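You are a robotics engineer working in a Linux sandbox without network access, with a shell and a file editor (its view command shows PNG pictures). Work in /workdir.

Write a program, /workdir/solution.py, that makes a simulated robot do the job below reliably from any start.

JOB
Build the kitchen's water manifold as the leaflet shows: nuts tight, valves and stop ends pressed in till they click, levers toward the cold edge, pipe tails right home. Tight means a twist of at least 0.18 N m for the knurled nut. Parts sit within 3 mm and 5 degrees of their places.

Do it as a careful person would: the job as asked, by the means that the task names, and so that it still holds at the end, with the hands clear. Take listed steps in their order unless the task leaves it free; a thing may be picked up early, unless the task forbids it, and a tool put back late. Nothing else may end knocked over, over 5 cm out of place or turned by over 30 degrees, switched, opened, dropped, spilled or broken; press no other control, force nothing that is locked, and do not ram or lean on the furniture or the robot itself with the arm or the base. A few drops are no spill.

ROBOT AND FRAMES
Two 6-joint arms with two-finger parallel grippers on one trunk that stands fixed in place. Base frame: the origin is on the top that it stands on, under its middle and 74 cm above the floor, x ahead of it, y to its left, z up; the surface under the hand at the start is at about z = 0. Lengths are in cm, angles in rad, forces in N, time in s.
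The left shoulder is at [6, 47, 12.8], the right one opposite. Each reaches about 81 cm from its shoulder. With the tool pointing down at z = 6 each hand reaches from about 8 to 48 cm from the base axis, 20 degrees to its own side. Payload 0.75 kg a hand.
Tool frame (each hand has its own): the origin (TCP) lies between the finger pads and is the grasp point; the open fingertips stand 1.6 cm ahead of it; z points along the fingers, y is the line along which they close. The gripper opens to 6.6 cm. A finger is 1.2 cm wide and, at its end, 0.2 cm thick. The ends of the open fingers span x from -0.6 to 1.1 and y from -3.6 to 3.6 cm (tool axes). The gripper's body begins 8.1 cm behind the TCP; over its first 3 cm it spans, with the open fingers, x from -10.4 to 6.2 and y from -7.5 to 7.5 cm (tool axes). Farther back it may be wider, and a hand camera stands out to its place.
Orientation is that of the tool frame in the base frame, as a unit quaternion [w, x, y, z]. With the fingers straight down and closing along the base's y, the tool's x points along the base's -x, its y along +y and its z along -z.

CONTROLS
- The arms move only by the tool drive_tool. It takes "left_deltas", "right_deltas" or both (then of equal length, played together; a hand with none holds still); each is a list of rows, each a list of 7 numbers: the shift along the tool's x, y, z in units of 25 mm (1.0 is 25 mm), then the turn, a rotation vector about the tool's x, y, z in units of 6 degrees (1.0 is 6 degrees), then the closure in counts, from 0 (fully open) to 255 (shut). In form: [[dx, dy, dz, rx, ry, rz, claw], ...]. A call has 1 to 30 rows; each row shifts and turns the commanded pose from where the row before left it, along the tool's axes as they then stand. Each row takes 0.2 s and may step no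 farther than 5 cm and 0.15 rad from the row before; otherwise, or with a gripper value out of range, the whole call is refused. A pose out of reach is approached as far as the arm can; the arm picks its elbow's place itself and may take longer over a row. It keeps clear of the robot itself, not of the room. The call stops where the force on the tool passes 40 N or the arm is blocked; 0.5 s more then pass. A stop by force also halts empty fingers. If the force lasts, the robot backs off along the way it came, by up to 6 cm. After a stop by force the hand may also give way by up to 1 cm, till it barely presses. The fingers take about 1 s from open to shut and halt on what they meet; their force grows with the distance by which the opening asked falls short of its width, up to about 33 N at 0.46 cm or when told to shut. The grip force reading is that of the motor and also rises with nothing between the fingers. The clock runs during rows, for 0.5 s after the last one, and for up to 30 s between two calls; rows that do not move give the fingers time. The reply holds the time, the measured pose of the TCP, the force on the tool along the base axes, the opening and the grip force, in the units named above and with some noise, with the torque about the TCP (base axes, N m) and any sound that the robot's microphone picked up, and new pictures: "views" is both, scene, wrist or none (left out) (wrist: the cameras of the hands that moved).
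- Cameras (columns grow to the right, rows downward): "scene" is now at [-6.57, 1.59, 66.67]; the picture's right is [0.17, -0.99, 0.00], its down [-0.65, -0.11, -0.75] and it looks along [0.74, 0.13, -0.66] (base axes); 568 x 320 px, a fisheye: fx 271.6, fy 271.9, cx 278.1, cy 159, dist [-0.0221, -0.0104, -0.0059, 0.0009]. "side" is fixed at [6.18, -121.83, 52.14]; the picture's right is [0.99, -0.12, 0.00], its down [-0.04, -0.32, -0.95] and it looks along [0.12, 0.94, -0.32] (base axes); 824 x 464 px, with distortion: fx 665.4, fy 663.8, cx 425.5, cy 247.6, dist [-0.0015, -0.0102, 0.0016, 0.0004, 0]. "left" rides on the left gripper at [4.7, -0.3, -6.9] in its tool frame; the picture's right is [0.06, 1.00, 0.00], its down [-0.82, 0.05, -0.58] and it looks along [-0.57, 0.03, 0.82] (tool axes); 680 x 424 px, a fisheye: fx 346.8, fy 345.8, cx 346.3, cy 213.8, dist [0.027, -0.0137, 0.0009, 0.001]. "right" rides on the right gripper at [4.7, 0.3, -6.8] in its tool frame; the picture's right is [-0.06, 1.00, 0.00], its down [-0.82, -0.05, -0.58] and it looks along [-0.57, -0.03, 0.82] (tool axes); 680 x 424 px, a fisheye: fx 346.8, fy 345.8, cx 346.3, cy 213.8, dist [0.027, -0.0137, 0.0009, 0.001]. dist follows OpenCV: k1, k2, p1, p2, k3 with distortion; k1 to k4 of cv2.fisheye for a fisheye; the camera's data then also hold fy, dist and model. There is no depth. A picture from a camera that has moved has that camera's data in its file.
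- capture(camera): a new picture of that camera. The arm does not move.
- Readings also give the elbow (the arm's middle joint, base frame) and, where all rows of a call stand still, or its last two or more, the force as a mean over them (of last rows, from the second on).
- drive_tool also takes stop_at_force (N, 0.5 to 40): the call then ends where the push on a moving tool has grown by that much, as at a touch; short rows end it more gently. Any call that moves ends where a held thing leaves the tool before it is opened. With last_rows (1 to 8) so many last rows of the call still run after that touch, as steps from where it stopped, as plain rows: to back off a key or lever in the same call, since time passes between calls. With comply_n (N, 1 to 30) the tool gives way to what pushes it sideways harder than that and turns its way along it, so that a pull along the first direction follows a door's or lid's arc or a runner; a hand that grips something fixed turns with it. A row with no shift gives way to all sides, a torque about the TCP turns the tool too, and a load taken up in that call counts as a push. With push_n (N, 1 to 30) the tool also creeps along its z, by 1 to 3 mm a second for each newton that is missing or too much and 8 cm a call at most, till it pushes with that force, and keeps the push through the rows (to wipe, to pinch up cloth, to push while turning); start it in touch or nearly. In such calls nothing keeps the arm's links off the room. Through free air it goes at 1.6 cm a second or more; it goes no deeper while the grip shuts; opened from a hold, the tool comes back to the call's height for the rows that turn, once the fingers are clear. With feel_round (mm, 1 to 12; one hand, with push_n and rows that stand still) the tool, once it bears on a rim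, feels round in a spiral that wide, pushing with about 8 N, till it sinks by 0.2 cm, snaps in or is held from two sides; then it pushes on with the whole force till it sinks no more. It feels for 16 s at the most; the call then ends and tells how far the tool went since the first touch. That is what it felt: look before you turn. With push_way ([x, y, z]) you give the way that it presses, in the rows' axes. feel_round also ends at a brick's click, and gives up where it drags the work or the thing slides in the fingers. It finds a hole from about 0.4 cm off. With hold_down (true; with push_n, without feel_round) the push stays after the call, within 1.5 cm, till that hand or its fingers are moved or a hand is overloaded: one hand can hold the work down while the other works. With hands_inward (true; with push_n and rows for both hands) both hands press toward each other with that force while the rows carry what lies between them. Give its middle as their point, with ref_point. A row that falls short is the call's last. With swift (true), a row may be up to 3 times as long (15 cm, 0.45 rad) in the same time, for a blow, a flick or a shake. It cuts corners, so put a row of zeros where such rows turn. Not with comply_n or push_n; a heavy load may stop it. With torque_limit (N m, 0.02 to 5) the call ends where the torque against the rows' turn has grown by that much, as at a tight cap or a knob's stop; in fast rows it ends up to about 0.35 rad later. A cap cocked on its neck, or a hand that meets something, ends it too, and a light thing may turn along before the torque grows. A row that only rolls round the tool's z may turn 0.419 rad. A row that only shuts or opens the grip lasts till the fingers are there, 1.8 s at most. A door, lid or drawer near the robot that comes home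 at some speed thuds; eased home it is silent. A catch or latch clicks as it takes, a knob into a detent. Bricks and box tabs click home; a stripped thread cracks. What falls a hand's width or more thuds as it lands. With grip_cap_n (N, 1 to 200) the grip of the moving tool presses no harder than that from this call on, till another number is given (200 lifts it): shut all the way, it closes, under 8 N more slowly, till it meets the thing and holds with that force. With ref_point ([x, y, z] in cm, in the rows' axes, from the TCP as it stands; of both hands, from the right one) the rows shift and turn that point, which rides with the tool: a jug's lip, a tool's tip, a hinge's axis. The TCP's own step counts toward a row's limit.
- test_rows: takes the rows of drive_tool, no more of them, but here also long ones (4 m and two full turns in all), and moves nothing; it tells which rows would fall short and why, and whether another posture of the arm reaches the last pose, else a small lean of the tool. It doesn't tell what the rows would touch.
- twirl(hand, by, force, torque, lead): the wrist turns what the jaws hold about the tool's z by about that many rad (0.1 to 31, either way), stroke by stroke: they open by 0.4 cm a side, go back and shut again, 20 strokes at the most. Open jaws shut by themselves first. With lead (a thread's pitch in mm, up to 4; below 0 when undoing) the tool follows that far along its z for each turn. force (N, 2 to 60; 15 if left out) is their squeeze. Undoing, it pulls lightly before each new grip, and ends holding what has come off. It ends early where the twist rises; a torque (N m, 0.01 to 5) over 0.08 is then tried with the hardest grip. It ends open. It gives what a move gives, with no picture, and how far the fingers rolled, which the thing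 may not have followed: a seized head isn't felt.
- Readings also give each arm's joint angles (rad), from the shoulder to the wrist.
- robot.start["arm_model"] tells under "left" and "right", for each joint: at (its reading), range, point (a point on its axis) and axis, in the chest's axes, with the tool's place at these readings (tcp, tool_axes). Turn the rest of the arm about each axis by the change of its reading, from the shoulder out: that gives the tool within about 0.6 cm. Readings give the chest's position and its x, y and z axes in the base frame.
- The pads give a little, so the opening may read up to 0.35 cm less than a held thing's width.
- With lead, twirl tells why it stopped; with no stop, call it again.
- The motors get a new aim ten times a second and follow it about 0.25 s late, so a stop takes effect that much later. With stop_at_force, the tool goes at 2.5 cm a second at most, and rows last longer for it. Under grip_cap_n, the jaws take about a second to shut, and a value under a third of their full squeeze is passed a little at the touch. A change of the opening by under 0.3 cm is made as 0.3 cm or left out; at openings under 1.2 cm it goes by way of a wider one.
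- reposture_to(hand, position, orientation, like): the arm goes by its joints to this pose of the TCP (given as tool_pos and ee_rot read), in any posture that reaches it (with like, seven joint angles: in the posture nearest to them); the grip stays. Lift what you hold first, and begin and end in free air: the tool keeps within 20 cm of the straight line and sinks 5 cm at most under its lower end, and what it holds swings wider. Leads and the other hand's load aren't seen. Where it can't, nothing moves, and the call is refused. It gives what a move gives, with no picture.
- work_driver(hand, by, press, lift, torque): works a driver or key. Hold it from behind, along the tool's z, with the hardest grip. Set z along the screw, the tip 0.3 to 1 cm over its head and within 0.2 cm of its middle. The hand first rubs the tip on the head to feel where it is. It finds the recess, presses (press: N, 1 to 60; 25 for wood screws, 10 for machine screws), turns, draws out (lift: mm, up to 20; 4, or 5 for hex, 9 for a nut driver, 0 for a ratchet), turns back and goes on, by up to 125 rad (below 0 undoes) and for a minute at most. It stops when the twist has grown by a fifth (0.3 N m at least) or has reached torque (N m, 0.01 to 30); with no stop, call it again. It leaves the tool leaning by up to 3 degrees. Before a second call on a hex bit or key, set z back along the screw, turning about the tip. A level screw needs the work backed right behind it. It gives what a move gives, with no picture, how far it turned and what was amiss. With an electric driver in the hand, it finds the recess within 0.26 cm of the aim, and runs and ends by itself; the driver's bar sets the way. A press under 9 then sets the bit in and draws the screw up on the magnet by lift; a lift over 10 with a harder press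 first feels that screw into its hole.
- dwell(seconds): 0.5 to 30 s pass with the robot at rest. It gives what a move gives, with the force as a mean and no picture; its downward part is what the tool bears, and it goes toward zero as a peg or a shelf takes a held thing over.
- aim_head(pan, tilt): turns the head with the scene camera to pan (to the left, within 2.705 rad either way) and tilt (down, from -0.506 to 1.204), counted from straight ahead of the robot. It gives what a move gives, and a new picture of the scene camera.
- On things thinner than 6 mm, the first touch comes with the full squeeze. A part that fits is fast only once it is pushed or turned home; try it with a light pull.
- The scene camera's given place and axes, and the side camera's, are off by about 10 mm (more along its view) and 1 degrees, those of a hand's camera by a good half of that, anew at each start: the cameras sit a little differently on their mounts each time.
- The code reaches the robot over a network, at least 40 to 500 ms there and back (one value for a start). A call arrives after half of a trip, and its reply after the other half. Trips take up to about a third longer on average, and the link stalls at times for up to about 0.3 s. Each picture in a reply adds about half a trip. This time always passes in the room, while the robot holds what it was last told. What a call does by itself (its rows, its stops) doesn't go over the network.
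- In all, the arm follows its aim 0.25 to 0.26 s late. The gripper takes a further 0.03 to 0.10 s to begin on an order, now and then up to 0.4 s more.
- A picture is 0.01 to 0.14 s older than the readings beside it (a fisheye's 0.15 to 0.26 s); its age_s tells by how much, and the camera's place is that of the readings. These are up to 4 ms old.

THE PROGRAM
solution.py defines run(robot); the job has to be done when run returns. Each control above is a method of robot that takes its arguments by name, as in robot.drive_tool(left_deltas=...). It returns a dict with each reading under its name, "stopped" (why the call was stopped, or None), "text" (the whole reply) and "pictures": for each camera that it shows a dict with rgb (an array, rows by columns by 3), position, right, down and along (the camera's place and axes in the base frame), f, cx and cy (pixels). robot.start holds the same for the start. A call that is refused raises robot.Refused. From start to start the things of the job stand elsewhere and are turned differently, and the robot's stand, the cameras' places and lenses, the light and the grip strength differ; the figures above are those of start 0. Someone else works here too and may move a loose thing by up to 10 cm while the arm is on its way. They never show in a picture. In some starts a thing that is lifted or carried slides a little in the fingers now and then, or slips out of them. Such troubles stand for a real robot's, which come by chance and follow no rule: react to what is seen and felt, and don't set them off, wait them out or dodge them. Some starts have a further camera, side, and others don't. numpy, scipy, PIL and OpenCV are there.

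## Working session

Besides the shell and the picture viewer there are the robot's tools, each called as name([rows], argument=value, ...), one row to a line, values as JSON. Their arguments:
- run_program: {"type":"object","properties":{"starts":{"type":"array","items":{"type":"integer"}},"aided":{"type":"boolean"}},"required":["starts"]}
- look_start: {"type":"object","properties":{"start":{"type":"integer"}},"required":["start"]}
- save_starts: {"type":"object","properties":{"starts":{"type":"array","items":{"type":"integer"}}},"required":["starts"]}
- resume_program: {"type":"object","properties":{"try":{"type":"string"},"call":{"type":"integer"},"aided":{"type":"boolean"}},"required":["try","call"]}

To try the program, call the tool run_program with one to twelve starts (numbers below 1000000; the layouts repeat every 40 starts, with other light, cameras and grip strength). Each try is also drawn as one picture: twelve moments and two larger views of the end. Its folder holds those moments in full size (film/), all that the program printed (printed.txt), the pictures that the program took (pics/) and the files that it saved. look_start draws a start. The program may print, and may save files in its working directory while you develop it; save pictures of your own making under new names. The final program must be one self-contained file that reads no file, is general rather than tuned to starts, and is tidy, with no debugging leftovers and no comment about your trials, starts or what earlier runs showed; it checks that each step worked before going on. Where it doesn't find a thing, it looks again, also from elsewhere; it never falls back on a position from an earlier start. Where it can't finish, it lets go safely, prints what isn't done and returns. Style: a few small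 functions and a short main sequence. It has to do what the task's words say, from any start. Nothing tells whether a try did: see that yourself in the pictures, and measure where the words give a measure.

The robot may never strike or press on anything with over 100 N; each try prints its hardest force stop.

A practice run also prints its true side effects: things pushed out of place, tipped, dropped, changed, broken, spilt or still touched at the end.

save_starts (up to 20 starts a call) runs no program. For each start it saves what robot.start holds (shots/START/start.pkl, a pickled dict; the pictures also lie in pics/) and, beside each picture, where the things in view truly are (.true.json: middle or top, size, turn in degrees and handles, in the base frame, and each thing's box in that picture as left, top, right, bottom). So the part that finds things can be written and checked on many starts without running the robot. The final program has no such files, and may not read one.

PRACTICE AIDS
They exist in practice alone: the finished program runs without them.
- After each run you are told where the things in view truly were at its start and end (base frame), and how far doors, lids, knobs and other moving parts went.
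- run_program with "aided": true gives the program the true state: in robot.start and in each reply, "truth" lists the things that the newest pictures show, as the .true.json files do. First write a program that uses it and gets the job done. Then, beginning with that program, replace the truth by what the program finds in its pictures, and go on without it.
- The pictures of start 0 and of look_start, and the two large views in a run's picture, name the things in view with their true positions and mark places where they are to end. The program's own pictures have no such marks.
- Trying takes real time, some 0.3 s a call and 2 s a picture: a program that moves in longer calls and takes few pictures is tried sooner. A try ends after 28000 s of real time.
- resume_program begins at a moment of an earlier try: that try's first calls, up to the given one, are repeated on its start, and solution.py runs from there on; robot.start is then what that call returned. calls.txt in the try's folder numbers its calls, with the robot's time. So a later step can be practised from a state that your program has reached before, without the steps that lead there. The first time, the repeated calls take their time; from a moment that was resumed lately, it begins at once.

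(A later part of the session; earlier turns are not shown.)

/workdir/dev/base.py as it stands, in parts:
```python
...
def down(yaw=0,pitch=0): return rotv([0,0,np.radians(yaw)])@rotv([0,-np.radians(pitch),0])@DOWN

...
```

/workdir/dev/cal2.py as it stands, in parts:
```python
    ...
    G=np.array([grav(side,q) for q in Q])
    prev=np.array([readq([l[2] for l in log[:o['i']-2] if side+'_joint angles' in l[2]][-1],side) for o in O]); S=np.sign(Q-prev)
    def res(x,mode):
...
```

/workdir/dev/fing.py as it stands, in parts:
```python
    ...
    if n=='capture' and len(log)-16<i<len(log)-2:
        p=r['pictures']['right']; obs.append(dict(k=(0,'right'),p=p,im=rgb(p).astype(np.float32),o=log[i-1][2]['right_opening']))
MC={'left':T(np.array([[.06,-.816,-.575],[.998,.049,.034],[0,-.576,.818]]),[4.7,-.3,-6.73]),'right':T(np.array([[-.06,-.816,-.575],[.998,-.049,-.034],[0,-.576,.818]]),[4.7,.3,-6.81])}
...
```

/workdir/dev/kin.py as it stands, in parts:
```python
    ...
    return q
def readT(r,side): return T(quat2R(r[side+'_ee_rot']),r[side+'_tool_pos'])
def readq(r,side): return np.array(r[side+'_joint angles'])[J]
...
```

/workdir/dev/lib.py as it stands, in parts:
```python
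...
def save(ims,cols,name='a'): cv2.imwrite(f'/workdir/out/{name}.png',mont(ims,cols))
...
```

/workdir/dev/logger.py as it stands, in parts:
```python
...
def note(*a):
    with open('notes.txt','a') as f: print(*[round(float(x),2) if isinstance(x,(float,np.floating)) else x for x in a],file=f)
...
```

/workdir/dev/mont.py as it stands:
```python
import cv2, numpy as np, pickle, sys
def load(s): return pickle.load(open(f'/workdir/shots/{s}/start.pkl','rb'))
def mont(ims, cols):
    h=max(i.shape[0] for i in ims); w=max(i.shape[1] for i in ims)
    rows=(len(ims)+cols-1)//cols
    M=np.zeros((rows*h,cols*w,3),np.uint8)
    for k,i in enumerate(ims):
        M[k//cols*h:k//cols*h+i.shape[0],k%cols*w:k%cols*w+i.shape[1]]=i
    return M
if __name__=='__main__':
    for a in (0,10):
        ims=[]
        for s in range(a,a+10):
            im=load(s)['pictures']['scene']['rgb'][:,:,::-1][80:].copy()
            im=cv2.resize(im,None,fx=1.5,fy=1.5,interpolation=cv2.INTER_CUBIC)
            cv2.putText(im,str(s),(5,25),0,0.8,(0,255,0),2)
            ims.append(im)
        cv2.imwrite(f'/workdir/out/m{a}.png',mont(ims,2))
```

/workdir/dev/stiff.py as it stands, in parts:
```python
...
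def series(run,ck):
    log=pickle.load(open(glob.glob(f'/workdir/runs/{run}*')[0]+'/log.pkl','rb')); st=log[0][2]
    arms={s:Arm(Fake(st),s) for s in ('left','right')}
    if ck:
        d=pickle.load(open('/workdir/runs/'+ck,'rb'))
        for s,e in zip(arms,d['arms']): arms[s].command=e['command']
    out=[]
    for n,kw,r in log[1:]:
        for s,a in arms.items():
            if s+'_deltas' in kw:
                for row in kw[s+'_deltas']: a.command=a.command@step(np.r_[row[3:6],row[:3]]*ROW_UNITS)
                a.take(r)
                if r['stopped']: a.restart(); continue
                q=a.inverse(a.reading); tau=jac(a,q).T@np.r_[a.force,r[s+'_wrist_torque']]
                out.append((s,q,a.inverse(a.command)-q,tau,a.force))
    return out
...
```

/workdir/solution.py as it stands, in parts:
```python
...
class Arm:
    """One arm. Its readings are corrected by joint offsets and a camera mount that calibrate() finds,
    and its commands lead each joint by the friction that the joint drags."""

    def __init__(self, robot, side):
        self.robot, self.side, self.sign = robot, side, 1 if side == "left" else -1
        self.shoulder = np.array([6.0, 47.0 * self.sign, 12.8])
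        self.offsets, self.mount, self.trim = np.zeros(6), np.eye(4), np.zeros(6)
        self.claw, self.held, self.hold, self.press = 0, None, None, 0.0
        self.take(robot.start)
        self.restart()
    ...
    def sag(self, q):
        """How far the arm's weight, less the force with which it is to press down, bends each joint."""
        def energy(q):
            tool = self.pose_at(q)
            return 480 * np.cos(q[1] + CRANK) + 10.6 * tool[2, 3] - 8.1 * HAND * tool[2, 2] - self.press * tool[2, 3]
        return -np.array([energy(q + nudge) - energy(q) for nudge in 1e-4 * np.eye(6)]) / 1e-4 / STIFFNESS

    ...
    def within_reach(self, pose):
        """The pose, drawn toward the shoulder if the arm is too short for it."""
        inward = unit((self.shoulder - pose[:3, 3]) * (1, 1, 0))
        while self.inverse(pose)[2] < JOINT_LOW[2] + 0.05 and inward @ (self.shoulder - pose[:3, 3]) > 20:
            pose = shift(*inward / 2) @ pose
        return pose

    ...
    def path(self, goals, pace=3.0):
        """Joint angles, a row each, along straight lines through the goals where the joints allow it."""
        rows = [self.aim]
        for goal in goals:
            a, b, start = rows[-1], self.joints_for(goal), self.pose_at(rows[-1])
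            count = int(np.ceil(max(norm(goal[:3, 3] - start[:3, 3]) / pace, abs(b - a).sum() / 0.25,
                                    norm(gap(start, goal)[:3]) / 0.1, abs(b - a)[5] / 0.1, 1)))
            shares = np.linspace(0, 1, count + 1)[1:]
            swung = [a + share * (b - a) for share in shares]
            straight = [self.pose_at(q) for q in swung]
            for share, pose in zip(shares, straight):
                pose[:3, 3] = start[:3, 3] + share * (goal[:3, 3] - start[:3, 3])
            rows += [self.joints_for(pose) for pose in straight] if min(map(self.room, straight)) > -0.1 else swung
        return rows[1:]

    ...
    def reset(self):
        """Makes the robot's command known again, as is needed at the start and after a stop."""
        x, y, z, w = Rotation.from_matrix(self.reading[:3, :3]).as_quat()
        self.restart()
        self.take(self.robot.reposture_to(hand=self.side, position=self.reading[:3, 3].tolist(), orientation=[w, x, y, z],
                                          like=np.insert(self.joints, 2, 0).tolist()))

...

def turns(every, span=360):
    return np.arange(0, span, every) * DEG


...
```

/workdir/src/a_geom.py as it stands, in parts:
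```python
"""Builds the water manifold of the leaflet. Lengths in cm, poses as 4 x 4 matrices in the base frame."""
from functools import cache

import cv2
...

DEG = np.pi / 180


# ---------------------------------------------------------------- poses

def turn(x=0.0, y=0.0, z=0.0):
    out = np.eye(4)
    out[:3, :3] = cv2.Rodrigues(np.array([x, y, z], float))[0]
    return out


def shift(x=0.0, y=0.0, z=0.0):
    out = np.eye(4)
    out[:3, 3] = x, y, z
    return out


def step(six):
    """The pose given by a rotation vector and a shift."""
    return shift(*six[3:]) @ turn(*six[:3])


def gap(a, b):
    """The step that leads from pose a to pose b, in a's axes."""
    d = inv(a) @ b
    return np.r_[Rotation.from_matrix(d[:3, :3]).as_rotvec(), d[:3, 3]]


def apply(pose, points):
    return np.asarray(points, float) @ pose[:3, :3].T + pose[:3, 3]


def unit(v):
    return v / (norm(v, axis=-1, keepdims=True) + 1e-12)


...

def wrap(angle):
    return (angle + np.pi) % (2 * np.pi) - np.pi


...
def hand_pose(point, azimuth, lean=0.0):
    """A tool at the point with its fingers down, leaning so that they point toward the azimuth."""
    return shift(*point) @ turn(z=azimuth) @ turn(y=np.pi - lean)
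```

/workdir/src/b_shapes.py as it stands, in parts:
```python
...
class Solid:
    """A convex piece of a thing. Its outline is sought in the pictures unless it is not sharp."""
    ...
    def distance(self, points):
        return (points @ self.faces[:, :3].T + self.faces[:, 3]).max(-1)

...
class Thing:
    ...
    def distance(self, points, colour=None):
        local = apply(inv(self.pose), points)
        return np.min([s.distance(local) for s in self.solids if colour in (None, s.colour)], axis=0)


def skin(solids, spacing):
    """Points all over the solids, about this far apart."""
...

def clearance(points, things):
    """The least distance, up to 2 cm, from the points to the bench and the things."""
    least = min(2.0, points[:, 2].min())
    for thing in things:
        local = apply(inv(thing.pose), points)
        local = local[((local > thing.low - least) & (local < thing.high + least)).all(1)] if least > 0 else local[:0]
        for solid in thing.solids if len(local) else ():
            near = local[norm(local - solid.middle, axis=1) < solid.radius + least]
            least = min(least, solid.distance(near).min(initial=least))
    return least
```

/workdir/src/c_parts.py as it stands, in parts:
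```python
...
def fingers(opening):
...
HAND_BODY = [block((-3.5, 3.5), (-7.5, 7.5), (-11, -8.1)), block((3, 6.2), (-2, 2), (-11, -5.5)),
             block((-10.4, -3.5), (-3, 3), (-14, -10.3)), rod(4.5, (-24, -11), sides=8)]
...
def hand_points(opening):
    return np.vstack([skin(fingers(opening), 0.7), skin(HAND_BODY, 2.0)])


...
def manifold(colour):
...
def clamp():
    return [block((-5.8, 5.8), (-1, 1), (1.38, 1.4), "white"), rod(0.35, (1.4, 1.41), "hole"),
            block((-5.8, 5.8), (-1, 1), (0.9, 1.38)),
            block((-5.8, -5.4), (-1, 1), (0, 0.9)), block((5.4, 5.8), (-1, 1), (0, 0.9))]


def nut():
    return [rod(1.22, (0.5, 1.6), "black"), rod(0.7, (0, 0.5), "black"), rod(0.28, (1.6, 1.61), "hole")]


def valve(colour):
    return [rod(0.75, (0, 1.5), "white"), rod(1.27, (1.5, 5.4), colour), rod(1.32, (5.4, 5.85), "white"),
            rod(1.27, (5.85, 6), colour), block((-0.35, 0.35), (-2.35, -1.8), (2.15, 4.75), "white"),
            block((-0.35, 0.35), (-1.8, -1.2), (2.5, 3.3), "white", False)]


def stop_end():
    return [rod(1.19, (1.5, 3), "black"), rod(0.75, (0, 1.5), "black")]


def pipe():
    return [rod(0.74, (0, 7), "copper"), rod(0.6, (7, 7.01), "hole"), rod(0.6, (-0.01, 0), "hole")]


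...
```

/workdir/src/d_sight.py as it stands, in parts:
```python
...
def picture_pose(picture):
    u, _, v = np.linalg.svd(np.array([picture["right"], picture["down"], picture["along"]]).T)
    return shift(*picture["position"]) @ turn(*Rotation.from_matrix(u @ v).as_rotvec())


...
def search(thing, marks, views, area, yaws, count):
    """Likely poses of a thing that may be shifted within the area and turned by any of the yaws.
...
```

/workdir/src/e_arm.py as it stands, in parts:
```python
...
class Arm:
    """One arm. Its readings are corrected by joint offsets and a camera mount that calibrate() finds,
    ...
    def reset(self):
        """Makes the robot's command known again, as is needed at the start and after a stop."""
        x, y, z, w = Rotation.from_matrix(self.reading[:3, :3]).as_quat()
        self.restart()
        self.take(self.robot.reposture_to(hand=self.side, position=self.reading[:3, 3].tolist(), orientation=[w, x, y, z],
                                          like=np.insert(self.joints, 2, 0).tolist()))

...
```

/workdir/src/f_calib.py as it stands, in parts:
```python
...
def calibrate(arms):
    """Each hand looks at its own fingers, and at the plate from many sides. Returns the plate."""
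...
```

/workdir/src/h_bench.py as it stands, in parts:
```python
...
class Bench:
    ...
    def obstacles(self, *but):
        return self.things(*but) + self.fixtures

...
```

```bash
cd /workdir; cat runs/018_start6/notes.txt | cut -c1-160
```

```text
blue valve 0.16 right [ 0.71 -0.71 -0.  ] [-0.  0. -1.]
  travel 0 None 0.5 16
  refit blue valve 0.68 95 [ 0.03  0.13 -1.63  0.08  0.   -0.03]
  settle [ 0.04 -0.03 -0.04] [ 0.11 -0.13  0.07 -0.15 -0.03  0.19] [-1.  1.  1.  1. -1.  1.] [ 0.11 -0.13  0.07 -0.15 -0.03  0.19]
  at [-0.08  0.16  0.33 -0.04 -0.04 -0.12] [1.9 1.2 3.9]
  gripped 2.48 [-0.09 -0.09  0.33 -0.02 -0.01 -0.01] [3.2 1.5 9.5]
  lifted 2.48 [-0.07 -0.45  0.34 -0.    0.04 -0.12] [-0.4 -0.8 -6.7]
hold [ 0.27 -0.    5.  ]
  travel 16 None 0.5 20
  held 0.68 165 [-0.9  -0.18  0.67 -0.06 -0.08 -0.09]
  refit plate 0.92 144 [-0.05  0.11 -0.2   0.06  0.12  0.02]
hold [0.28 0.09 5.1 ]
  refit cold manifold 0.71 107 [ 0.14  0.04 -0.24  0.18  0.09 -0.09]
  settle [-0.08 -0.    0.11] [-0.1   0.16 -0.17  0.18  0.1  -0.3 ] [-1. -1.  1.  1. -1.  1.] [ 0.01  0.02 -0.1   0.02  0.07 -0.12]
  press 0 [ 0.46 -0.14 -0.37  0.04  0.07  1.92] [-1.1 -3.1 -5.5] None []
  press 0 [ 0.56 -0.19 -0.37  0.08  0.09  2.3 ] [-2.1 -4.5 -6.3] None []
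  press 4 [ 0.46 -0.14 -0.37  0.05  0.02  2.44] [-2.3 -5.8 -6. ] None []
  press 4 [ 0.46 -0.14 -0.37  0.06  0.03  2.5 ] [-0.8 -2.3 -5.5] None []
  press 8 [ 0.31  0.06 -0.36 -0.02 -0.05  2.72] [-4.8 -9.7 -5.9] None []
  press 8 [ 0.21  0.12 -0.36 -0.02 -0.1   2.85] [-4.9 -9.4 -4.8] None []
  press 12 [ 0.05  0.07 -0.37  0.   -0.15  3.08] [-4.4 -9.  -4.1] None []
  press 12 [ 0.05  0.06 -0.37  0.   -0.14  3.17] [ -4.8 -12.8  -5.6] None []
  press 16 [ 0.05  0.06 -0.36  0.01 -0.15  3.19] [-3.7 -7.1 -1.9] None []
  press 16 [ 0.05  0.06 -0.36  0.02 -0.14  3.19] [-3.4 -6.1 -2.1] None []
  press 20 [-0.2   0.32 -0.39 -0.07 -0.22  3.  ] [ -4.3 -10.5  -1.6] None []
  press 20 [-0.66  0.68 -0.39 -0.2  -0.4   2.36] [2.5 5.7 4.5] None []
  press 24 [-0.92  0.68 -0.49 -0.23 -0.52  1.45] [1.5 5.4 3.6] None []
  press 24 [-0.72  0.58 -0.5  -0.18 -0.45  1.4 ] [ 2.6  7.  18.7] None []
  press 28 [-0.31  0.37 -0.5  -0.14 -0.42  1.4 ] [-1.1 -3.  14.8] None []
  press 28 [-0.31  0.37 -0.5  -0.13 -0.41  1.4 ] [-1.  -3.  16.2] None []
  press 32 [-0.21  0.32 -0.49 -0.12 -0.38  1.39] [ 3.4  7.1 22.9] None []
  press 32 [-0.2   0.32 -0.49 -0.11 -0.37  1.38] [ 2.1  5.7 24.6] None []
  press 35 [-0.16  0.17 -0.5  -0.09 -0.37  1.38] [ 0.8  4.2 25.6] None []
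  press 35 [-0.15  0.17 -0.5  -0.09 -0.36  1.38] [ 1.4  4.7 25.5] None []
  eased [ 0.15  0.27 -0.61 -0.04 -0.37  1.52] [ 7.9 18.9  1.5]
  travel 0 None 0.3 6
  refit plate 0.92 150 [ 0.13  0.12 -0.18  0.01  0.01  0.05]
  refit blue valve 0.17 104 [-0.04 -0.05 -0.2  -0.1   0.23 -0.18]
result [-0.04 -0.01 -0.83 -0.1  -0.12  1.28]
checkpoint 241
red valve 2.02 right [-0.   -0.85 -0.53] [ 0.    0.53 -0.85]
  travel 0 None 0.5 33
  refit red valve 0.83 132 [-0.46 -0.88 -1.22  0.12  0.05  0.03]
  settle [ 0.09 -0.07 -0.06] [ 0.18 -0.13  0.06  0.06 -0.06 -0.1 ] [-1.  1.  1. -1. -1.  1.] [ 0.19 -0.1  -0.04  0.09  0.   -0.22]
  at [ 0.3   0.04 -0.29  0.09  0.02 -0.1 ] [0.1 1.  5.2]
  gripped 2.48 [ 0.3   0.15 -0.3   0.06 -0.04  0.  ] [-1.8 -0.6  6.3]
  lifted 2.48 [-0.16 -0.42  0.19 -0.06 -0.03 -0.18] [ 1.  -0.8 -8.1]
hold [2.82 0.07 4.24]
  travel 20 None 0.5 30
  held 0.73 236 [ 0.08  0.32 -1.13  0.04 -0.05  0.05]
  refit plate 0.0 0 [ 0.  0.  0. -0.  0. -0.]
hold [2.84 0.03 4.18]
  refit hot manifold 0.63 14 [ 0.02  0.03 -0.59  0.27 -0.03 -0.07]
  settle [-0.28  0.15  0.55] [-0.22  0.69 -0.4  -0.25  0.43  0.28] [ 1.  1.  1.  1. -1. -1.] [-0.03  0.59 -0.45 -0.16  0.43  0.06]
  settle [-0.01 -0.07  0.  ] [-0.05  0.12 -0.    0.21 -0.15  0.05] [ 1.  1.  1.  1. -1. -1.] [-0.08  0.71 -0.45  0.04  0.29  0.11]
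  press 0 [ 0.13  0.31  0.09 -0.02  0.13  1.41] [1.6 2.3 7.5] None []
  press 0 [ 0.07  0.26 -0.01 -0.02  0.12  1.4 ] [2.1 1.5 7.6] None []
  press 4 [ 0.38  0.28 -0.17 -0.02  0.12  1.38] [ 5.4  6.7 11.6] None []
  press 4 [ 0.38  0.28 -0.17 -0.03  0.08  1.35] [ 5.   5.9 10.6] None []
  press 8 [-0.04  0.08  0.28 -0.02  0.01  1.02] [0.6 2.  9.1] None []
  press 8 [-0.23  0.09  0.27 -0.06 -0.04  0.7 ] [ 3.6  7.8 12. ] None []
  press 12 [-0.06  0.05  0.35 -0.03 -0.01  0.59] [ 2.6  5.1 14.9] None []
  press 12 [-0.15 -0.02  0.33 -0.03 -0.03  0.59] [ 4.7  5.8 17.2] None []
  press 16 [-0.07  0.    0.51 -0.04 -0.02  0.58] [ 1.6  2.  16.9] None []
  press 16 [-0.07 -0.    0.5  -0.03 -0.03  0.57] [-2.2 -2.9 16.4] None []
  press 20 [-0.07 -0.    0.5  -0.03 -0.08  0.51] [ 3.9  7.3 20.7] None []
  press 20 [-0.48  0.07  0.6  -0.06 -0.16  0.17] [ 5.5  9.9 20.7] None ['heard: snap']
  press 24 [-0.5  -0.08  0.56 -0.06 -0.16  0.16] [ 8.8 16.9 29.2] None []
  press 24 [-0.31 -0.07  0.49 -0.06 -0.14  0.16] [ 9.3 15.9 29.9] None []
  press 28 [-0.32 -0.23  0.44 -0.06 -0.14  0.16] [ 3.1  8.  26.8] None []
  press 28 [-0.34 -0.25  0.52 -0.06 -0.14  0.17] [ 3.8  7.2 27.8] None []
  press 32 [-0.24 -0.15  0.46 -0.06 -0.1   0.15] [-0.1 -0.6 -1.4] stopped in row 3 (right hand): the force ['stops so far: 1, the hardest at 40 N', 'stopped in 
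  eased [-0.24 -0.15  0.46 -0.06 -0.09  0.15] [ -2.   -2.6 -10.5]
  travel 0 None 0.39 8
  refit plate 0.85 86 [-0.17  0.   -0.05  0.08 -0.   -0.06]
  refit red valve 0.81 106 [-0.06 -0.04  0.34  0.02 -0.09  0.02]
result [-0.41 -0.43  0.48 -0.02 -0.3   0.17]
checkpoint 277
pipe 1.01 right [-0.87 -0.5  -0.  ] [ 0.  0. -1.]
  travel 0 None 0.5 13
  refit pipe 0.58 52 [-0.   -0.24  0.03  0.04 -0.13  0.07]
  settle [ 0.15  0.03 -0.21] [ 0.08 -0.5   0.39 -0.03 -0.1   0.29] [-1.  1.  1. -1. -1. -1.] [ 0.01  0.22 -0.06  0.01  0.19  0.4 ]
  settle [-0.04 -0.05 -0.02] [ 0.03  0.02 -0.12 -0.03 -0.04 -0.11] [-1.  1.  1. -1. -1. -1.] [ 0.03  0.23 -0.18 -0.02  0.14  0.29]
  at [ 0.02  0.02  0.09 -0.09  0.02 -0.05] [0.5 1.4 4.2]
  gripped 1.35 [-0.05 -0.13  0.2  -0.15 -0.07  0.02] [ 4.9  4.5 10.1]
  lifted 1.35 [-0.04 -0.13  0.21 -0.13 -0.08 -0.04] [-0.5  0.  -7.4]
hold [0.41 0.06 5.78]
  travel 20 None 0.3 28
  held 0.62 113 [ 0.71  0.23  0.23 -0.07  0.    0.2 ]
  refit plate 0.8 134 [-0.06 -0.02  0.34 -0.19 -0.02  0.03]
hold [0.47 0.1  5.58]
  refit blue valve 0.2 49 [-0.01  0.03  0.02  0.03  0.04 -0.03]
  settle [-0.01  0.01 -0.09] [-0.01  0.15 -0.4  -0.13  0.25 -0.37] [-1. -1.  1.  1. -1.  1.] [ 0.02  0.39 -0.58 -0.15  0.4  -0.09]
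  press 0 [-0.08  0.21 -0.44 -0.16  0.03  2.74] [-4.9 -7.5 -6.9] None ['stops so far: 1, the hardest at 40 N']
  press 0 [-0.03  0.32 -0.53 -0.18  0.05  2.73] [1.4 5.1 1.5] None ['stops so far: 1, the hardest at 40 N']
  press 4 [ 0.08  0.01 -0.52 -0.07  0.11  2.71] [ -4.5 -11.2  -4.2] None ['stops so far: 1, the hardest at 40 N']
  press 4 [ 0.08  0.01 -0.52 -0.07  0.11  2.7 ] [-2.  -5.9 -2. ] None ['stops so far: 1, the hardest at 40 N']
  press 8 [-0.02 -0.19 -0.52 -0.    0.06  2.44] [2.8 5.  3.9] None ['stops so far: 1, the hardest at 40 N']
  press 8 [-0.02 -0.45 -0.59  0.08  0.07  2.16] [ 5.7 13.1  5.2] None ['stops so far: 1, the hardest at 40 N']
  press 12 [-0.27 -0.97 -0.58  0.15  0.01  1.44] [ 6.  16.3  5. ] None ['stops so far: 1, the hardest at 40 N']
  press 12 [-0.27 -1.22 -0.57  0.2   0.02  0.37] [ 8.6 18.1  4. ] None ['stops so far: 1, the hardest at 40 N']
  press 16 [-0.36 -1.69 -0.57  0.31 -0.02 -0.85] [ 6.6 12.9  4.1] None ['stops so far: 1, the hardest at 40 N']
  press 16 [-0.51 -2.   -0.56  0.39 -0.04 -2.35] [ 5.3 10.3  2.2] None ['stops so far: 1, the hardest at 40 N']
  press 20 [-0.26 -0.97 -0.31  0.29 -0.04 -2.96] [ 6.4 12.9 14.2] None ['stops so far: 1, the hardest at 40 N']
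  press 20 [-0.06 -0.3  -0.31  0.17 -0.02 -2.97] [ 4.4 11.5 15.6] None ['stops so far: 1, the hardest at 40 N']
  press 24 [-0.07 -0.3  -0.31  0.17 -0.03 -2.97] [ 3.3  6.3 14.5] None ['stops so far: 1, the hardest at 40 N']
  press 24 [-0.07 -0.3  -0.31  0.17 -0.04 -2.97] [ 3.3  5.2 13.5] None ['stops so far: 1, the hardest at 40 N']
  press 28 [-0.12 -0.15 -0.31  0.17 -0.06 -2.97] [-0.5 -0.6 15.5] None ['stops so far: 1, the hardest at 40 N']
  press 28 [-0.12 -0.15 -0.31  0.17 -0.06 -2.97] [-0.8  0.1 14.9] None ['stops so far: 1, the hardest at 40 N']
  press 32 [-0.12 -0.15 -0.31  0.17 -0.06 -2.97] [-4.2 -8.4 13.9] None ['stops so far: 1, the hardest at 40 N']
  press 32 [-0.12 -0.15 -0.31  0.17 -0.06 -2.97] [-3.6 -7.7 13.5] None ['stops so far: 1, the hardest at 40 N']
  press 35 [-0.12 -0.15 -0.31  0.16 -0.06 -3.15] [ 3.6 10.6 23.3] None ['stops so far: 1, the hardest at 40 N']
  press 35 [-0.22 -0.35 -0.31  0.2  -0.08 -3.33] [ -5.8 -11.7  13.9] None ['stops so far: 1, the hardest at 40 N']
  eased [-0.27 -0.46 -0.56  0.25 -0.08 -3.3 ] [-2.2 -4.3 -5.2]
  travel 0 None 0.3 6
  refit plate 0.85 28 [ 0.02  0.01 -0.43 -0.12  0.01 -0.01]
  refit pipe 0.0 0 [-0.  0.  0.  0.  0.  0.]
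result [-0.34 -0.32 -1.23  0.29  0.11 -2.04]
checkpoint 314
```

```bash
cd /workdir
ls shots/4/pics; cd dev; python3 - <<'E'
from lib import *
import pickle
s=pickle.load(open('../shots/4/start.pkl','rb'))
for k in (4,0,1,2,3,5,6):
    s=pickle.load(open(f'../shots/{k}/start.pkl','rb'))
    print(k,list(s['pictures']), s['pictures'].get('side',{}).get('position'))
ims=[]
for k in (4,0,1,2,3,5,6):
    s=pickle.load(open(f'../shots/{k}/start.pkl','rb'))
    if 'side' in s['pictures'] and len(ims)<2:
        p=s['pictures']['side']; im=p['rgb'][:,:,::-1].copy(); P=picture_pose(p)
        def px(X):
            l=apply(inv(P),X); return l[:,:2]/l[:,2:]*(p['f'],p['fy'])+(p['cx'],p['cy'])
        im=cv2.resize(im,None,fx=2,fy=2,interpolation=cv2.INTER_CUBIC)
        for u in px(np.array([(x,0,z) for x in range(-15,16,5) for z in range(0,41,10)],float)): cv2.circle(im,(int(u[0]*2),int(u[1]*2)),2,(0,255,0),-1)
        c=px(np.array([(10,0,15.)]))[0]*2
        ims.append(cv2.getRectSubPix(im,(700,560),(float(c[0]),float(c[1]))))
save(ims,2)
E
```

```text
000_left.json
000_left.png
000_left.true.json
000_right.json
000_right.png
000_right.true.json
000_scene.json
000_scene.png
000_scene.true.json
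000_side.json
000_side.png
000_side.true.json
4 ['scene', 'right', 'left', 'side'] [-37.23 119.61  56.02]
0 ['scene', 'right', 'left', 'side'] [   6.18 -121.83   52.14]
1 ['scene', 'right', 'left', 'side'] [-30.    93.8   38.35]
2 ['scene', 'right', 'left', 'side'] [-10.42  90.12  55.31]
3 ['scene', 'right', 'left', 'side'] [ -2.27 -95.59  33.58]
5 ['scene', 'right', 'left', 'side'] [-58.35  93.27  67.62]
6 ['scene', 'right', 'left', 'side'] [ 18.19 -97.17  39.57]
```

View /workdir/out/a.png

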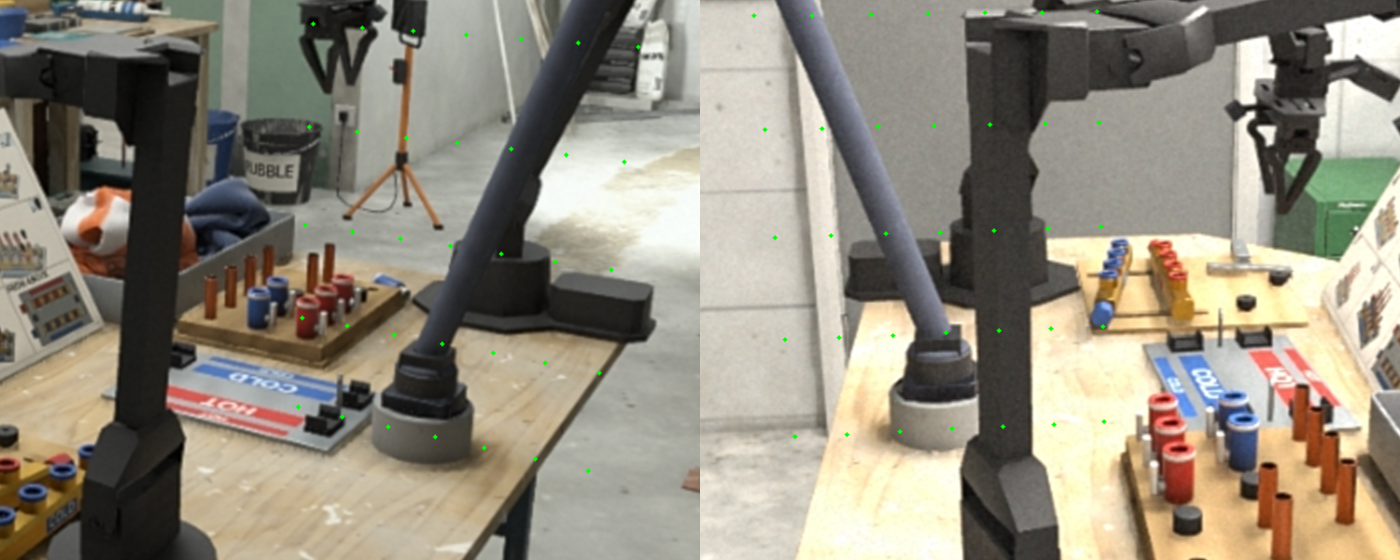

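```bash
cd /workdir; cp -r src src_old; python3 - <<'E'
s=open('src/a_geom.py').read()
s=s.replace("from functools import cache\n","from functools import cache, cached_property\n")
s=s.replace('''DEG = np.pi / 180
''','''DEG = np.pi / 180
UP = np.array([0.0, 0.0, 1.0])


class Mishap(Exception):
    """A step did not go as planned."""
''')
s=s.replace('''def wrap(angle):
    return (angle + np.pi) % (2 * np.pi) - np.pi
''','''def turns(every, span=360):
    return np.arange(0, span, every) * DEG
''')
open('src/a_geom.py','w').write(s)

s=open('src/b_shapes.py').read()
i=s.index('def clearance(')
s=s[:i]+'''def joined(things):
    """The things as one, in the frame of the first."""
    first = things[0]
    return Thing(first.name, [Solid(apply(inv(first.pose) @ thing.pose, solid.corners), solid.colour, solid.sharp)
                              for thing in things for solid in thing.solids], first.pose)


class Relief:
    """The height of whatever stands on the bench, cell by cell."""
    CELL, CORNER, SIZE = 0.15, np.float32([-20, -75]), (640, 1000)

    def __init__(self, things):
        self.tops = {0: np.zeros(self.SIZE[::-1], np.float32)}
        pieces = [apply(thing.pose, solid.corners) for thing in things for solid in thing.solids]
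        for corners in sorted(pieces, key=lambda corners: corners[:, 2].max()):
            cv2.fillConvexPoly(self.tops[0], cv2.convexHull(self.cells(corners)), corners[:, 2].max())

    def cells(self, points):
        return np.clip((points[..., :2] - self.CORNER) / self.CELL, 0, np.float32(self.SIZE) - 1).astype(np.int32)

    def headroom(self, points, margin=0):
        """How high each point is above the highest thing within the margin."""
        if margin not in self.tops:
            size = 2 * round(margin / self.CELL) + 1
            self.tops[margin] = cv2.dilate(self.tops[0], cv2.getStructuringElement(cv2.MORPH_ELLIPSE, (size, size)))
        cells = self.cells(points)
        return points[..., 2] - self.tops[margin][cells[..., 1], cells[..., 0]]

    def crowding(self, tools, points):
        """A price for each tool pose, which grows as the tool's points come near to things."""
        prices, points = np.zeros(len(tools)), np.float32(points)
        for chunk in np.array_split(np.arange(len(tools)), 1 + len(tools) // 500):
            placed = points @ np.float32(tools[chunk, :3, :3].swapaxes(1, 2)) + np.float32(tools[chunk, None, :3, 3])
            placed[..., 2] += 0.15 + 0.15 * np.minimum(points[:, 2], 0)
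            for margin, price in (0.9, 0.15), (0.6, 0.4), (0.3, 1.2), (0.15, 3), (0, np.inf):
                near = self.headroom(placed, margin).min(1) < 0
                chunk, placed = chunk[near], placed[near]
                prices[chunk] = price
        return prices


'''
open('src/b_shapes.py','w').write(s)

s=open('src/c_parts.py').read()
s=s.replace('''    return np.vstack([skin(fingers(opening), 0.7), skin(HAND_BODY, 2.0)])''','''    return np.vstack([skin(fingers(opening)[::2], 0.6), skin(fingers(opening)[1::2], 1.2), skin(HAND_BODY, 2.5)])''')
open('src/c_parts.py','w').write(s)
E
cat > src/e_arm.py <<'E'
# ---------------------------------------------------------------- arms

UPPER, FORE, HAND, CRANK = np.hypot(5.95, 30), 30.0, 19.975, np.arctan2(5.95, 30)
JOINT_LOW = np.array([-2.9, -1.2, 0.45, -2.2, 0.3, -2.98])
JOINT_HIGH = np.array([2.9, 1.18, 2.8, 2.2, 2.14, 2.98])
DRAG = np.array([0.17, 0.96, 0.47, 0.14, 0.19, 0.26]) * DEG
HOOK = np.array([0.9, 1.0, 1.2, 1.1, 1.1, 1.1]) * DEG
STIFFNESS = np.array([100, 290, 370, 50, 60, 12]) * 100.0
ROW_UNITS = np.array([6 * DEG] * 3 + [2.5] * 3)
FULL_OPENING, CAMERA = 6.6, np.array([4.7, 0, -6.8])


class Arm:
    """One arm. Its readings are corrected by joint offsets and a camera mount that calibrate() finds,
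    and its commands lead each joint by the friction that it drags and the load that bends it."""

    def __init__(self, robot, side):
        self.robot, self.side, self.sign = robot, side, 1 if side == "left" else -1
        self.shoulder = np.array([6.0, 47.0 * self.sign, 12.8])
        self.offsets, self.mount = np.zeros(6), np.eye(4)
        self.claw, self.held, self.hold, self.width, self.heard = 0, None, None, 0.0, ""
        self.take(robot.start)
        self.restart()

    def take(self, reply):
        w, x, y, z = reply[self.side + "_ee_rot"]
        self.reading = shift(*reply[self.side + "_tool_pos"]) @ turn(*Rotation.from_quat([x, y, z, w]).as_rotvec())
        self.joints = np.delete(reply[self.side + "_joint angles"], 2)
        self.opening, self.reply = reply[self.side + "_opening"], reply
        self.twist = -self.reading[:3, 2] @ reply[self.side + "_wrist_torque"]
        self.heard += " ".join(line for line in reply["text"].splitlines() if line.startswith("heard"))
        if self.held:
            self.held.pose = self.pose @ inv(self.hold)

    def restart(self):
        self.command, self.aim, self.known = self.reading, self.joints, False
        self.lead, self.trim, self.press = np.zeros(6), np.zeros(6), 0.0

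    def reset(self):
        """Makes the robot's command known again, as is needed at the start and after a stop."""
        x, y, z, w = Rotation.from_matrix(self.reading[:3, :3]).as_quat()
        self.restart()
        self.take(self.robot.reposture_to(hand=self.side, position=self.reading[:3, 3].tolist(), orientation=[w, x, y, z],
                                          like=np.insert(self.joints, 2, 0).tolist()))
        self.known = True

    def forward(self, q):
        s = -self.sign
        return (shift(*self.shoulder) @ turn(z=s * q[0]) @ turn(y=q[1]) @ shift(5.95, 0, 30) @ turn(y=q[2])
                @ shift(z=FORE) @ turn(z=s * q[3]) @ turn(y=q[4]) @ turn(z=s * q[5]) @ shift(z=HAND))

    def pose_at(self, q):
        return self.forward(q + self.offsets)

    def joints_for(self, poses):
        x, y, z = np.moveaxis(poses[..., :3, 3] - HAND * poses[..., :3, 2] - self.shoulder, -1, 0)
        swing, s = np.arctan2(y, x), -self.sign
        bend = np.arccos(np.clip((x * x + y * y + z * z - UPPER ** 2 - FORE ** 2) / (2 * UPPER * FORE), -1, 1))
        rise = np.arctan2(np.hypot(x, y), z) - np.arctan2(FORE * np.sin(bend), UPPER + FORE * np.cos(bend))
        east, north, up = np.moveaxis(poses[..., :3, :3], (-2, -1), (0, 1))
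        out, across = east * np.cos(swing) + north * np.sin(swing), north * np.cos(swing) - east * np.sin(swing)
        cos, sin = np.cos(rise + bend), np.sin(rise + bend)
        under, along = out * cos - up * sin, out * sin + up * cos
        return np.stack([s * swing, rise - CRANK, bend + CRANK, s * np.arctan2(across[2], under[2]),
                         np.arccos(np.clip(along[2], -1, 1)), s * np.arctan2(along[1], -along[0])], -1) - self.offsets

    def room(self, poses):
        """How far (rad) the joints stay inside their working range at these poses; below 0 is out of reach."""
        q = self.joints_for(poses)
        return np.minimum(q - JOINT_LOW, JOINT_HIGH - q).min(-1)

    def within_reach(self, pose):
        """The pose, drawn toward the shoulder if the arm is too short for it."""
        inward = unit((self.shoulder - pose[:3, 3]) * (1, 1, 0))
        while self.joints_for(pose)[2] < JOINT_LOW[2] and inward @ (self.shoulder - pose[:3, 3]) > 20:
            pose = shift(*inward / 4) @ pose
        return pose

    def sag(self, q):
        """How far the arm's weight, less the force with which it is to press down, bends each joint."""
        def energy(q):
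            tool = self.pose_at(q)
            return 480 * np.cos(q[1] + CRANK) + (10.6 - self.press) * tool[2, 3] - 8.1 * HAND * tool[2, 2]
        return (energy(q) - np.array([energy(q + nudge) for nudge in 1e-4 * np.eye(6)])) / 1e-4 / STIFFNESS

    def correction(self, q):
        return self.pose_at(q) @ inv(self.forward(q))

    @property
    def pose(self):
        return self.correction(self.joints) @ self.reading

    def path(self, goals, pace=3.0):
        """Joint angles, a row each, along straight lines through the goals where the joints allow it."""
        rows = [self.aim]
        for goal in goals:
            a, b, start = rows[-1], self.joints_for(goal), self.pose_at(rows[-1])
            count = int(np.ceil(max(norm(goal[:3, 3] - start[:3, 3]) / pace, abs(b - a).sum() / 0.25,
                                    norm(gap(start, goal)[:3]) / 0.1, abs(b - a)[5] / 0.1, 1)))
            shares = np.linspace(0, 1, count + 1)[1:, None]
            swung = a + shares * (b - a)
            straight = np.array([self.pose_at(q) for q in swung])
            straight[:, :3, 3] = start[:3, 3] + shares * (goal[:3, 3] - start[:3, 3])
            rows += list(self.joints_for(straight) if self.room(straight).min() > -0.05 else swung)
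        return rows[1:]

    def drive(self, rows, views="none", **options):
        """Plays the rows; returns why the arm stopped short, or None."""
        self.take(self.robot.drive_tool(**{self.side + "_deltas": [[*map(float, row), self.claw] for row in rows]},
                                        views=views, **options))
        if self.reply["stopped"]:
            note("  STOP", self.reply["stopped"], self.pose[:3, 3])
            self.restart()
        if self.held and self.opening < self.width - 0.6:
            name, self.held = self.held.name, None
            raise Mishap(f"the {name} slipped out of the fingers")
        return self.reply["stopped"]

    def follow(self, path, rest=0, views="none"):
        rows = []
        for q in [*path, *[path[-1]] * rest]:
            self.lead, self.aim = np.clip(self.lead + (q - self.aim) / (0.15 * DEG), -1, 1), q
            first, six = self.command, gap(self.command, self.forward(q + DRAG * self.lead + self.trim - self.sag(q)))
            count = int(np.ceil(max(norm(six[:3]) / 0.14, norm(six[3:]) / 4.8, 1)))
            for share in np.linspace(0, 1, count + 1)[1:]:
                rows.append(np.roll(gap(self.command, first @ step(share * six)) / ROW_UNITS, 3))
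                self.command = first @ step(share * six)
        for first in range(0, len(rows), 30):
            if self.drive(rows[first:first + 30], views if first + 30 >= len(rows) else "none"):
                raise Mishap(f"the {self.side} arm {self.reply['stopped']}")

    def move(self, *goals, pace=3.0, **options):
        self.follow(self.path([self.within_reach(goal) for goal in goals], pace), **options)

    def settle(self, goal, way, tolerance, point=(0, 0, 0)):
        """Brings a point of the tool exactly to its place, with each joint ready to go on along the way."""
        q = self.joints_for(goal)
        away = q - self.joints_for(shift(*way) @ goal)
        self.follow(self.path([goal], 1.2))
        for _ in range(4):
            miss = apply(self.pose, point) - apply(goal, point)
            note("  settle", miss, (q - self.joints) / DEG, self.trim / DEG)
            if norm(np.cross(miss, way)) < tolerance and norm(miss) < 0.3:
                break
            hook = HOOK * np.where(abs(away) > 0.2 * DEG, np.sign(away), np.where(self.lead > 0, -1, 1))
            self.trim = self.trim + (q - self.joints) * (self.lead * hook < -0.5 * HOOK)
            self.follow(self.path([self.pose_at(q + hook)], 1.5) + [q + share * hook for share in np.linspace(1, 0, 8)])

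    def roll(self, angle, rate=0.4, **options):
        """Turns the hand about its own axis; returns why it stopped short, or None."""
        count = int(np.ceil(abs(angle) / rate))
        self.command, self.aim = self.command @ turn(z=angle), self.aim - self.sign * angle * np.eye(6)[5]
        return self.drive([(0, 0, 0, 0, 0, angle / count / ROW_UNITS[0])] * count, **options)

    def ease(self):
        """Takes all push off the hand where it stands."""
        self.aim, self.lead, self.press = self.joints, np.zeros(6), 0.0
        self.follow([self.aim])

    def grip(self, opening, force=200):
        self.claw = int(round(255 * np.clip(1 - opening / FULL_OPENING, 0, 1)))
        self.drive(np.zeros((2, 6)), grip_cap_n=force)


E
cat > src/g_kinds.py <<'E'
# ---------------------------------------------------------------- kinds of parts

HOLD = np.dtype([("pose", float, (4, 4)), ("width", float)])
SPARE = 1.0
ROUND, ENDS = turns(15), turns(180)
FROM_ABOVE = np.array([0, 8, -8, 16, -16, 24, -24, 32, -32, 42, -42]) * DEG
FROM_ASIDE = np.array([90, -90, 75, -75, 105, -105]) * DEG
FROM_BELOW = [np.pi]


def lying(radius, length, roll=0):
    return shift(z=radius) @ turn(y=np.pi / 2) @ turn(z=roll) @ shift(z=-length / 2)


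def pinches(point, width, azimuths, leans, pad=(0.3, 0, 0.9)):
    """Holds that bring a place on the pads to a point of the part: the tool's pose in the part's frame, and the width."""
    return [(hand_pose(point, azimuth, lean) @ inv(shift(*pad)), width) for azimuth in azimuths for lean in leans]


class Kind:
    """A part's shape and number, the turns that leave it the same, the ways to hold it, and the ways it may rest,
    each a pose with marks and yaws for search(). A peg can stand in a hole of the rack, with its foot that high."""

    def __init__(self, name, solids, count, symmetry, pinches, rests, peg=None):
        self.name, self.solids, self.count, self.pinches, self.rests, self.peg = name, solids, count, pinches, rests, peg
        self.symmetry = np.array([turn(z=angle) for angle in symmetry])
        self.points = skin(solids, 0.8)

    @cached_property
    def holds(self):
        shape = Thing(self.name, self.solids, np.eye(4))
        return np.array([(pose, width) for pose, width in self.pinches
                         if all(shape.distance(apply(pose, hand_points(width + spare))).min() > 0.08
                                for spare in (0.4, SPARE))], HOLD)


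def manifold_kind(name, colour):
    return Kind(name, manifold(colour), 1, [0], pinches((0, 0, 1), 2.6, ENDS, FROM_ABOVE),
                [(shift(z=0.6), [(colour, 4.7), ("brass", 2)], turns(3))])


def valve_kind(colour):
    over_lever = [end + angle * DEG for end in ENDS for angle in (-24, -12, 0, 12, 24)]
    return Kind(colour + " valve", valve(colour), 3, [0],
                pinches((0, 0, 4.4), 2.6, ROUND, FROM_ABOVE) + pinches((0, 0, 2.8), 2.6, ROUND, FROM_ASIDE)
                + pinches((0, -0.5, 3), 3.6, over_lever, FROM_ASIDE, (0.3, 0, 0.6))
                + pinches((0, 0, 0.3), 1.5, ROUND, [*FROM_ASIDE[:2], *FROM_BELOW]),
                [(lying(1.3, 6, roll), [(colour, 1.3), ("white", 1.3)], turns(10)) for roll in ENDS], peg=1.2)


KINDS = {kind.name: kind for kind in (
    manifold_kind("hot manifold", "red"), manifold_kind("cold manifold", "blue"), valve_kind("red"), valve_kind("blue"),
    Kind("clamp", clamp(), 2, ENDS,
         pinches((0, 0, 1.15), 2.0, ENDS, FROM_ABOVE)
         + [hold for x in (-3, 3) for hold in pinches((x, 0, 1.15), 2.0, ENDS, FROM_BELOW, (0.4, 0, 1.4))],
         [(shift(z=0.4), [("white", 1.79)], turns(5, 180))]),
    Kind("nut", nut(), 2, ROUND,
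         pinches((0, 0, 0.95), 2.4, ROUND, [0, *FROM_ASIDE[:2]], (0, 0, 0.8))
         + pinches((0, 0, 0.95), 2.4, ROUND, FROM_BELOW, (0.3, 0, 1.1)),
         [(shift(z=0.4), [("black", 1.5)], [0])]),
    Kind("stop end", stop_end(), 2, ROUND,
         pinches((0, 0, 2.35), 2.4, ROUND, [*FROM_ABOVE, *FROM_ASIDE[:2]])
         + pinches((0, 0, 0.4), 1.5, ROUND, [*FROM_ASIDE[:2], *FROM_BELOW]),
         [(lying(1.2, 4), [("black", 1.2)], turns(20))], peg=1.2),
    Kind("pipe", pipe(), 6, ROUND,
         pinches((0, 0, 5.2), 1.5, ROUND, FROM_ABOVE) + pinches((0, 0, 2.5), 1.5, ROUND, FROM_ASIDE, (0.3, 0, 1.05)),
         [(lying(0.75, 7), [("copper", 0.75)], turns(10, 180))], peg=0.8))}


E
cat > src/i_plan.py <<'E'
# ---------------------------------------------------------------- planning

REGRIP = 2.0
HUBS = np.array([shift(x, 0, 22) @ turn(*spin) for x in (22, 32) for spin in Rotation.random(150, 1).as_rotvec()])


def other(bench, arm):
    return bench.arms[arm is bench.arms[0]]


class Route:
    """Prices the ways of a part to one of its targets: straight, by way of a stand on which it is gripped anew,
    and by way of the other hand."""

    def __init__(self, bench, part, targets):
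        self.bench, self.part, self.kind, self.targets = bench, part, KINDS[part.name], targets
        self.relief = Relief(bench.obstacles(part))
        self.stands = bench.stands(self.kind, self.relief)

    def effort(self, arm, poses, holds, in_air=False):
        """How awkward it is for the hand to have the part at each pose with each hold; infinite where it cannot."""
        tools = poses[:, None] @ holds["pose"]
        lean = np.arccos(np.clip(-tools[..., 2, 2], -1, 1))
        if in_air:
            room = np.minimum(arm.room(tools), arm.room(tools @ shift(z=-8)))
            able, costs = (room > 0.1) & (arm.sign * tools[..., 1, 2] < -0.3), 0.2 * lean
        else:
            room = np.minimum(arm.room(tools), arm.room(shift(z=2.5) @ tools))
            able, costs = (room > 0) & (lean < 0.8), lean + 3 * lean ** 2
        costs += 2 * np.maximum(0, 0.35 - room) + 0.02 * abs(arm.joints_for(tools)[..., 5])
        for width in set(holds["width"]):
            some = able & (holds["width"] == width)
            costs[some] += self.relief.crowding(tools[some], hand_points(width + SPARE))
        return np.where(able, costs, np.inf)

    @cached_property
    def stand_costs(self):
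        costs = np.full(len(self.stands), np.inf)
        for arm in self.bench.arms:
            onward = self.effort(arm, self.targets, self.kind.holds).min(0)
            able = np.isfinite(onward)
            costs = np.minimum(costs, (self.effort(arm, self.stands, self.kind.holds[able]) + onward[able]).min(1, initial=np.inf))
        return costs + REGRIP

    def set_down(self, arm, holds, by_stand):
        """For each hold the least cost to the end, and the place where the hand then sets the part down."""
        places, costs = self.targets, self.effort(arm, self.targets, holds)
        if by_stand:
            useful = np.argsort(self.stand_costs)[:150]
            places = np.concatenate([places, self.stands[useful]])
            costs = np.vstack([costs, self.effort(arm, self.stands[useful], holds) + self.stand_costs[useful, None]])
        return costs.min(0), places[costs.argmin(0)]

    @cache
    def takings(self, taker):
        onward = self.set_down(taker, self.kind.holds, True)[0]
        holds = self.kind.holds[np.isfinite(onward)]
        return holds, self.effort(taker, HUBS, holds, True) + onward[np.isfinite(onward)]

    def pass_on(self, arm, hold):
        """The least cost to the end by way of the other hand, with the hub where they meet and that hand's hold."""
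        holds, costs = self.takings(other(self.bench, arm))
        costs = costs + self.effort(arm, HUBS, hold[None], True) + REGRIP
        giver = Thing("hand", fingers(hold["width"] + SPARE) + HAND_BODY, hold["pose"])
        for k in np.flatnonzero(np.isfinite(costs).any(0)):
            free = giver.distance(apply(holds[k]["pose"], hand_points(holds[k]["width"] + SPARE))).min()
            costs[:, k] += np.inf if free < 0.15 else max(0, 1 - free)
        if not np.isfinite(costs).any():
            return np.inf, None, None
        hub, k = np.unravel_index(costs.argmin(), costs.shape)
        return costs[hub, k], HUBS[hub], holds[k]

    def cheapest(self, offers):
        """Of the offers, each an arm with holds and their costs so far, the best: its cost, arm and hold,
        where to bring the part, and the other hand's hold if that is to take it there."""
        best = (np.inf,)
        for regrips in 0, 1:
            for arm, holds, costs in offers:
                if len(holds) and best[0] > regrips * REGRIP + costs.min():
                    onward, places = self.set_down(arm, holds, regrips > 0)
                    k = (costs + onward).argmin()
                    best = min(best, (costs[k] + onward[k], arm, holds[k], places[k], None), key=lambda plan: plan[0])
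        for arm, holds, costs in offers:
            for k in np.argsort(costs)[:12]:
                if best[0] > 2 * REGRIP + costs[k]:
                    onward, hub, taken = self.pass_on(arm, holds[k])
                    best = min(best, (costs[k] + onward, arm, holds[k], hub, taken), key=lambda plan: plan[0])
        return best

    def plan(self):
        """The best plan for the part as it rests or is held."""
        offers = [(arm, np.array([(arm.hold, arm.width)], HOLD), np.zeros(1))
                  for arm in self.bench.arms if arm.held is self.part]
        for arm in [] if offers else self.bench.arms:
            costs = self.effort(arm, self.part.pose[None], self.kind.holds)[0]
            offers.append((arm, self.kind.holds[np.isfinite(costs)], costs[np.isfinite(costs)]))
        return self.cheapest(offers)


E
python3 - <<'E'
import json,glob
d=json.load(open('/workdir/shots/0/pics/000_scene.true.json'))
print(d if not isinstance(d,dict) else {k:(v if not isinstance(v,list) else v[-1]) for k,v in d.items()})
E
cat dev/tab.py
```

```text
{'time_s': 0.0, 'things': {'name': 'blue stem valve', 'centre': [19.9, -38.4, 1.1], 'size': [2.6, 3.7, 6.0], 'yaw': 49.0, 'tilt': 90, 'foot_top_z': [-0.8, 3.0], 'box': [425, 279, 444, 301]}}
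import json, glob
for s in range(40):
    t=json.load(open(f'/workdir/shots/{s}/pics/000_scene.true.json'))['things']
    d={}
    for x in t: d.setdefault(x['name'],[]).append(x)
    f=lambda x:f"({x['centre'][0]:.0f},{x['centre'][1]:.0f},{x['centre'][2]:.1f} y{x['yaw']:.0f} t{x['tilt']})"
    print(s,' '.join(n[:4]+':'+''.join(f(x) for x in d.get(n,[])) for n in ['manifold wall plate','hot manifold','cold manifold','bridge clamp','blue stem valve']), {k[:8]:len(v) for k,v in d.items() if k not in ['manifold wall plate','hot manifold','cold manifold','bridge clamp','blue stem valve']})
```

```bash
cd /workdir; wc -l src/*.py; tail -5 src/i_plan.py; head -12 src/a_geom.py; grep -n "class Relief" -A3 src/b_shapes.py
```

```text
   71 src/a_geom.py
  119 src/b_shapes.py
   80 src/c_parts.py
  179 src/d_sight.py
  164 src/e_arm.py
   88 src/f_calib.py
   69 src/g_kinds.py
   87 src/h_bench.py
   99 src/i_plan.py
   69 src/j_moves.py
 1025 total
            costs = self.effort(arm, self.part.pose[None], self.kind.holds)[0]
            offers.append((arm, self.kind.holds[np.isfinite(costs)], costs[np.isfinite(costs)]))
        return self.cheapest(offers)


"""Builds the water manifold of the leaflet. Lengths in cm, poses as 4 x 4 matrices in the base frame."""
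from functools import cache, cached_property

import cv2
import numpy as np
from numpy.linalg import inv, norm
from scipy.spatial import ConvexHull
from scipy.spatial.transform import Rotation

DEG = np.pi / 180
UP = np.array([0.0, 0.0, 1.0])

86:class Relief:
87-    """The height of whatever stands on the bench, cell by cell."""
88-    CELL, CORNER, SIZE = 0.15, np.float32([-20, -75]), (640, 1000)
89-
```

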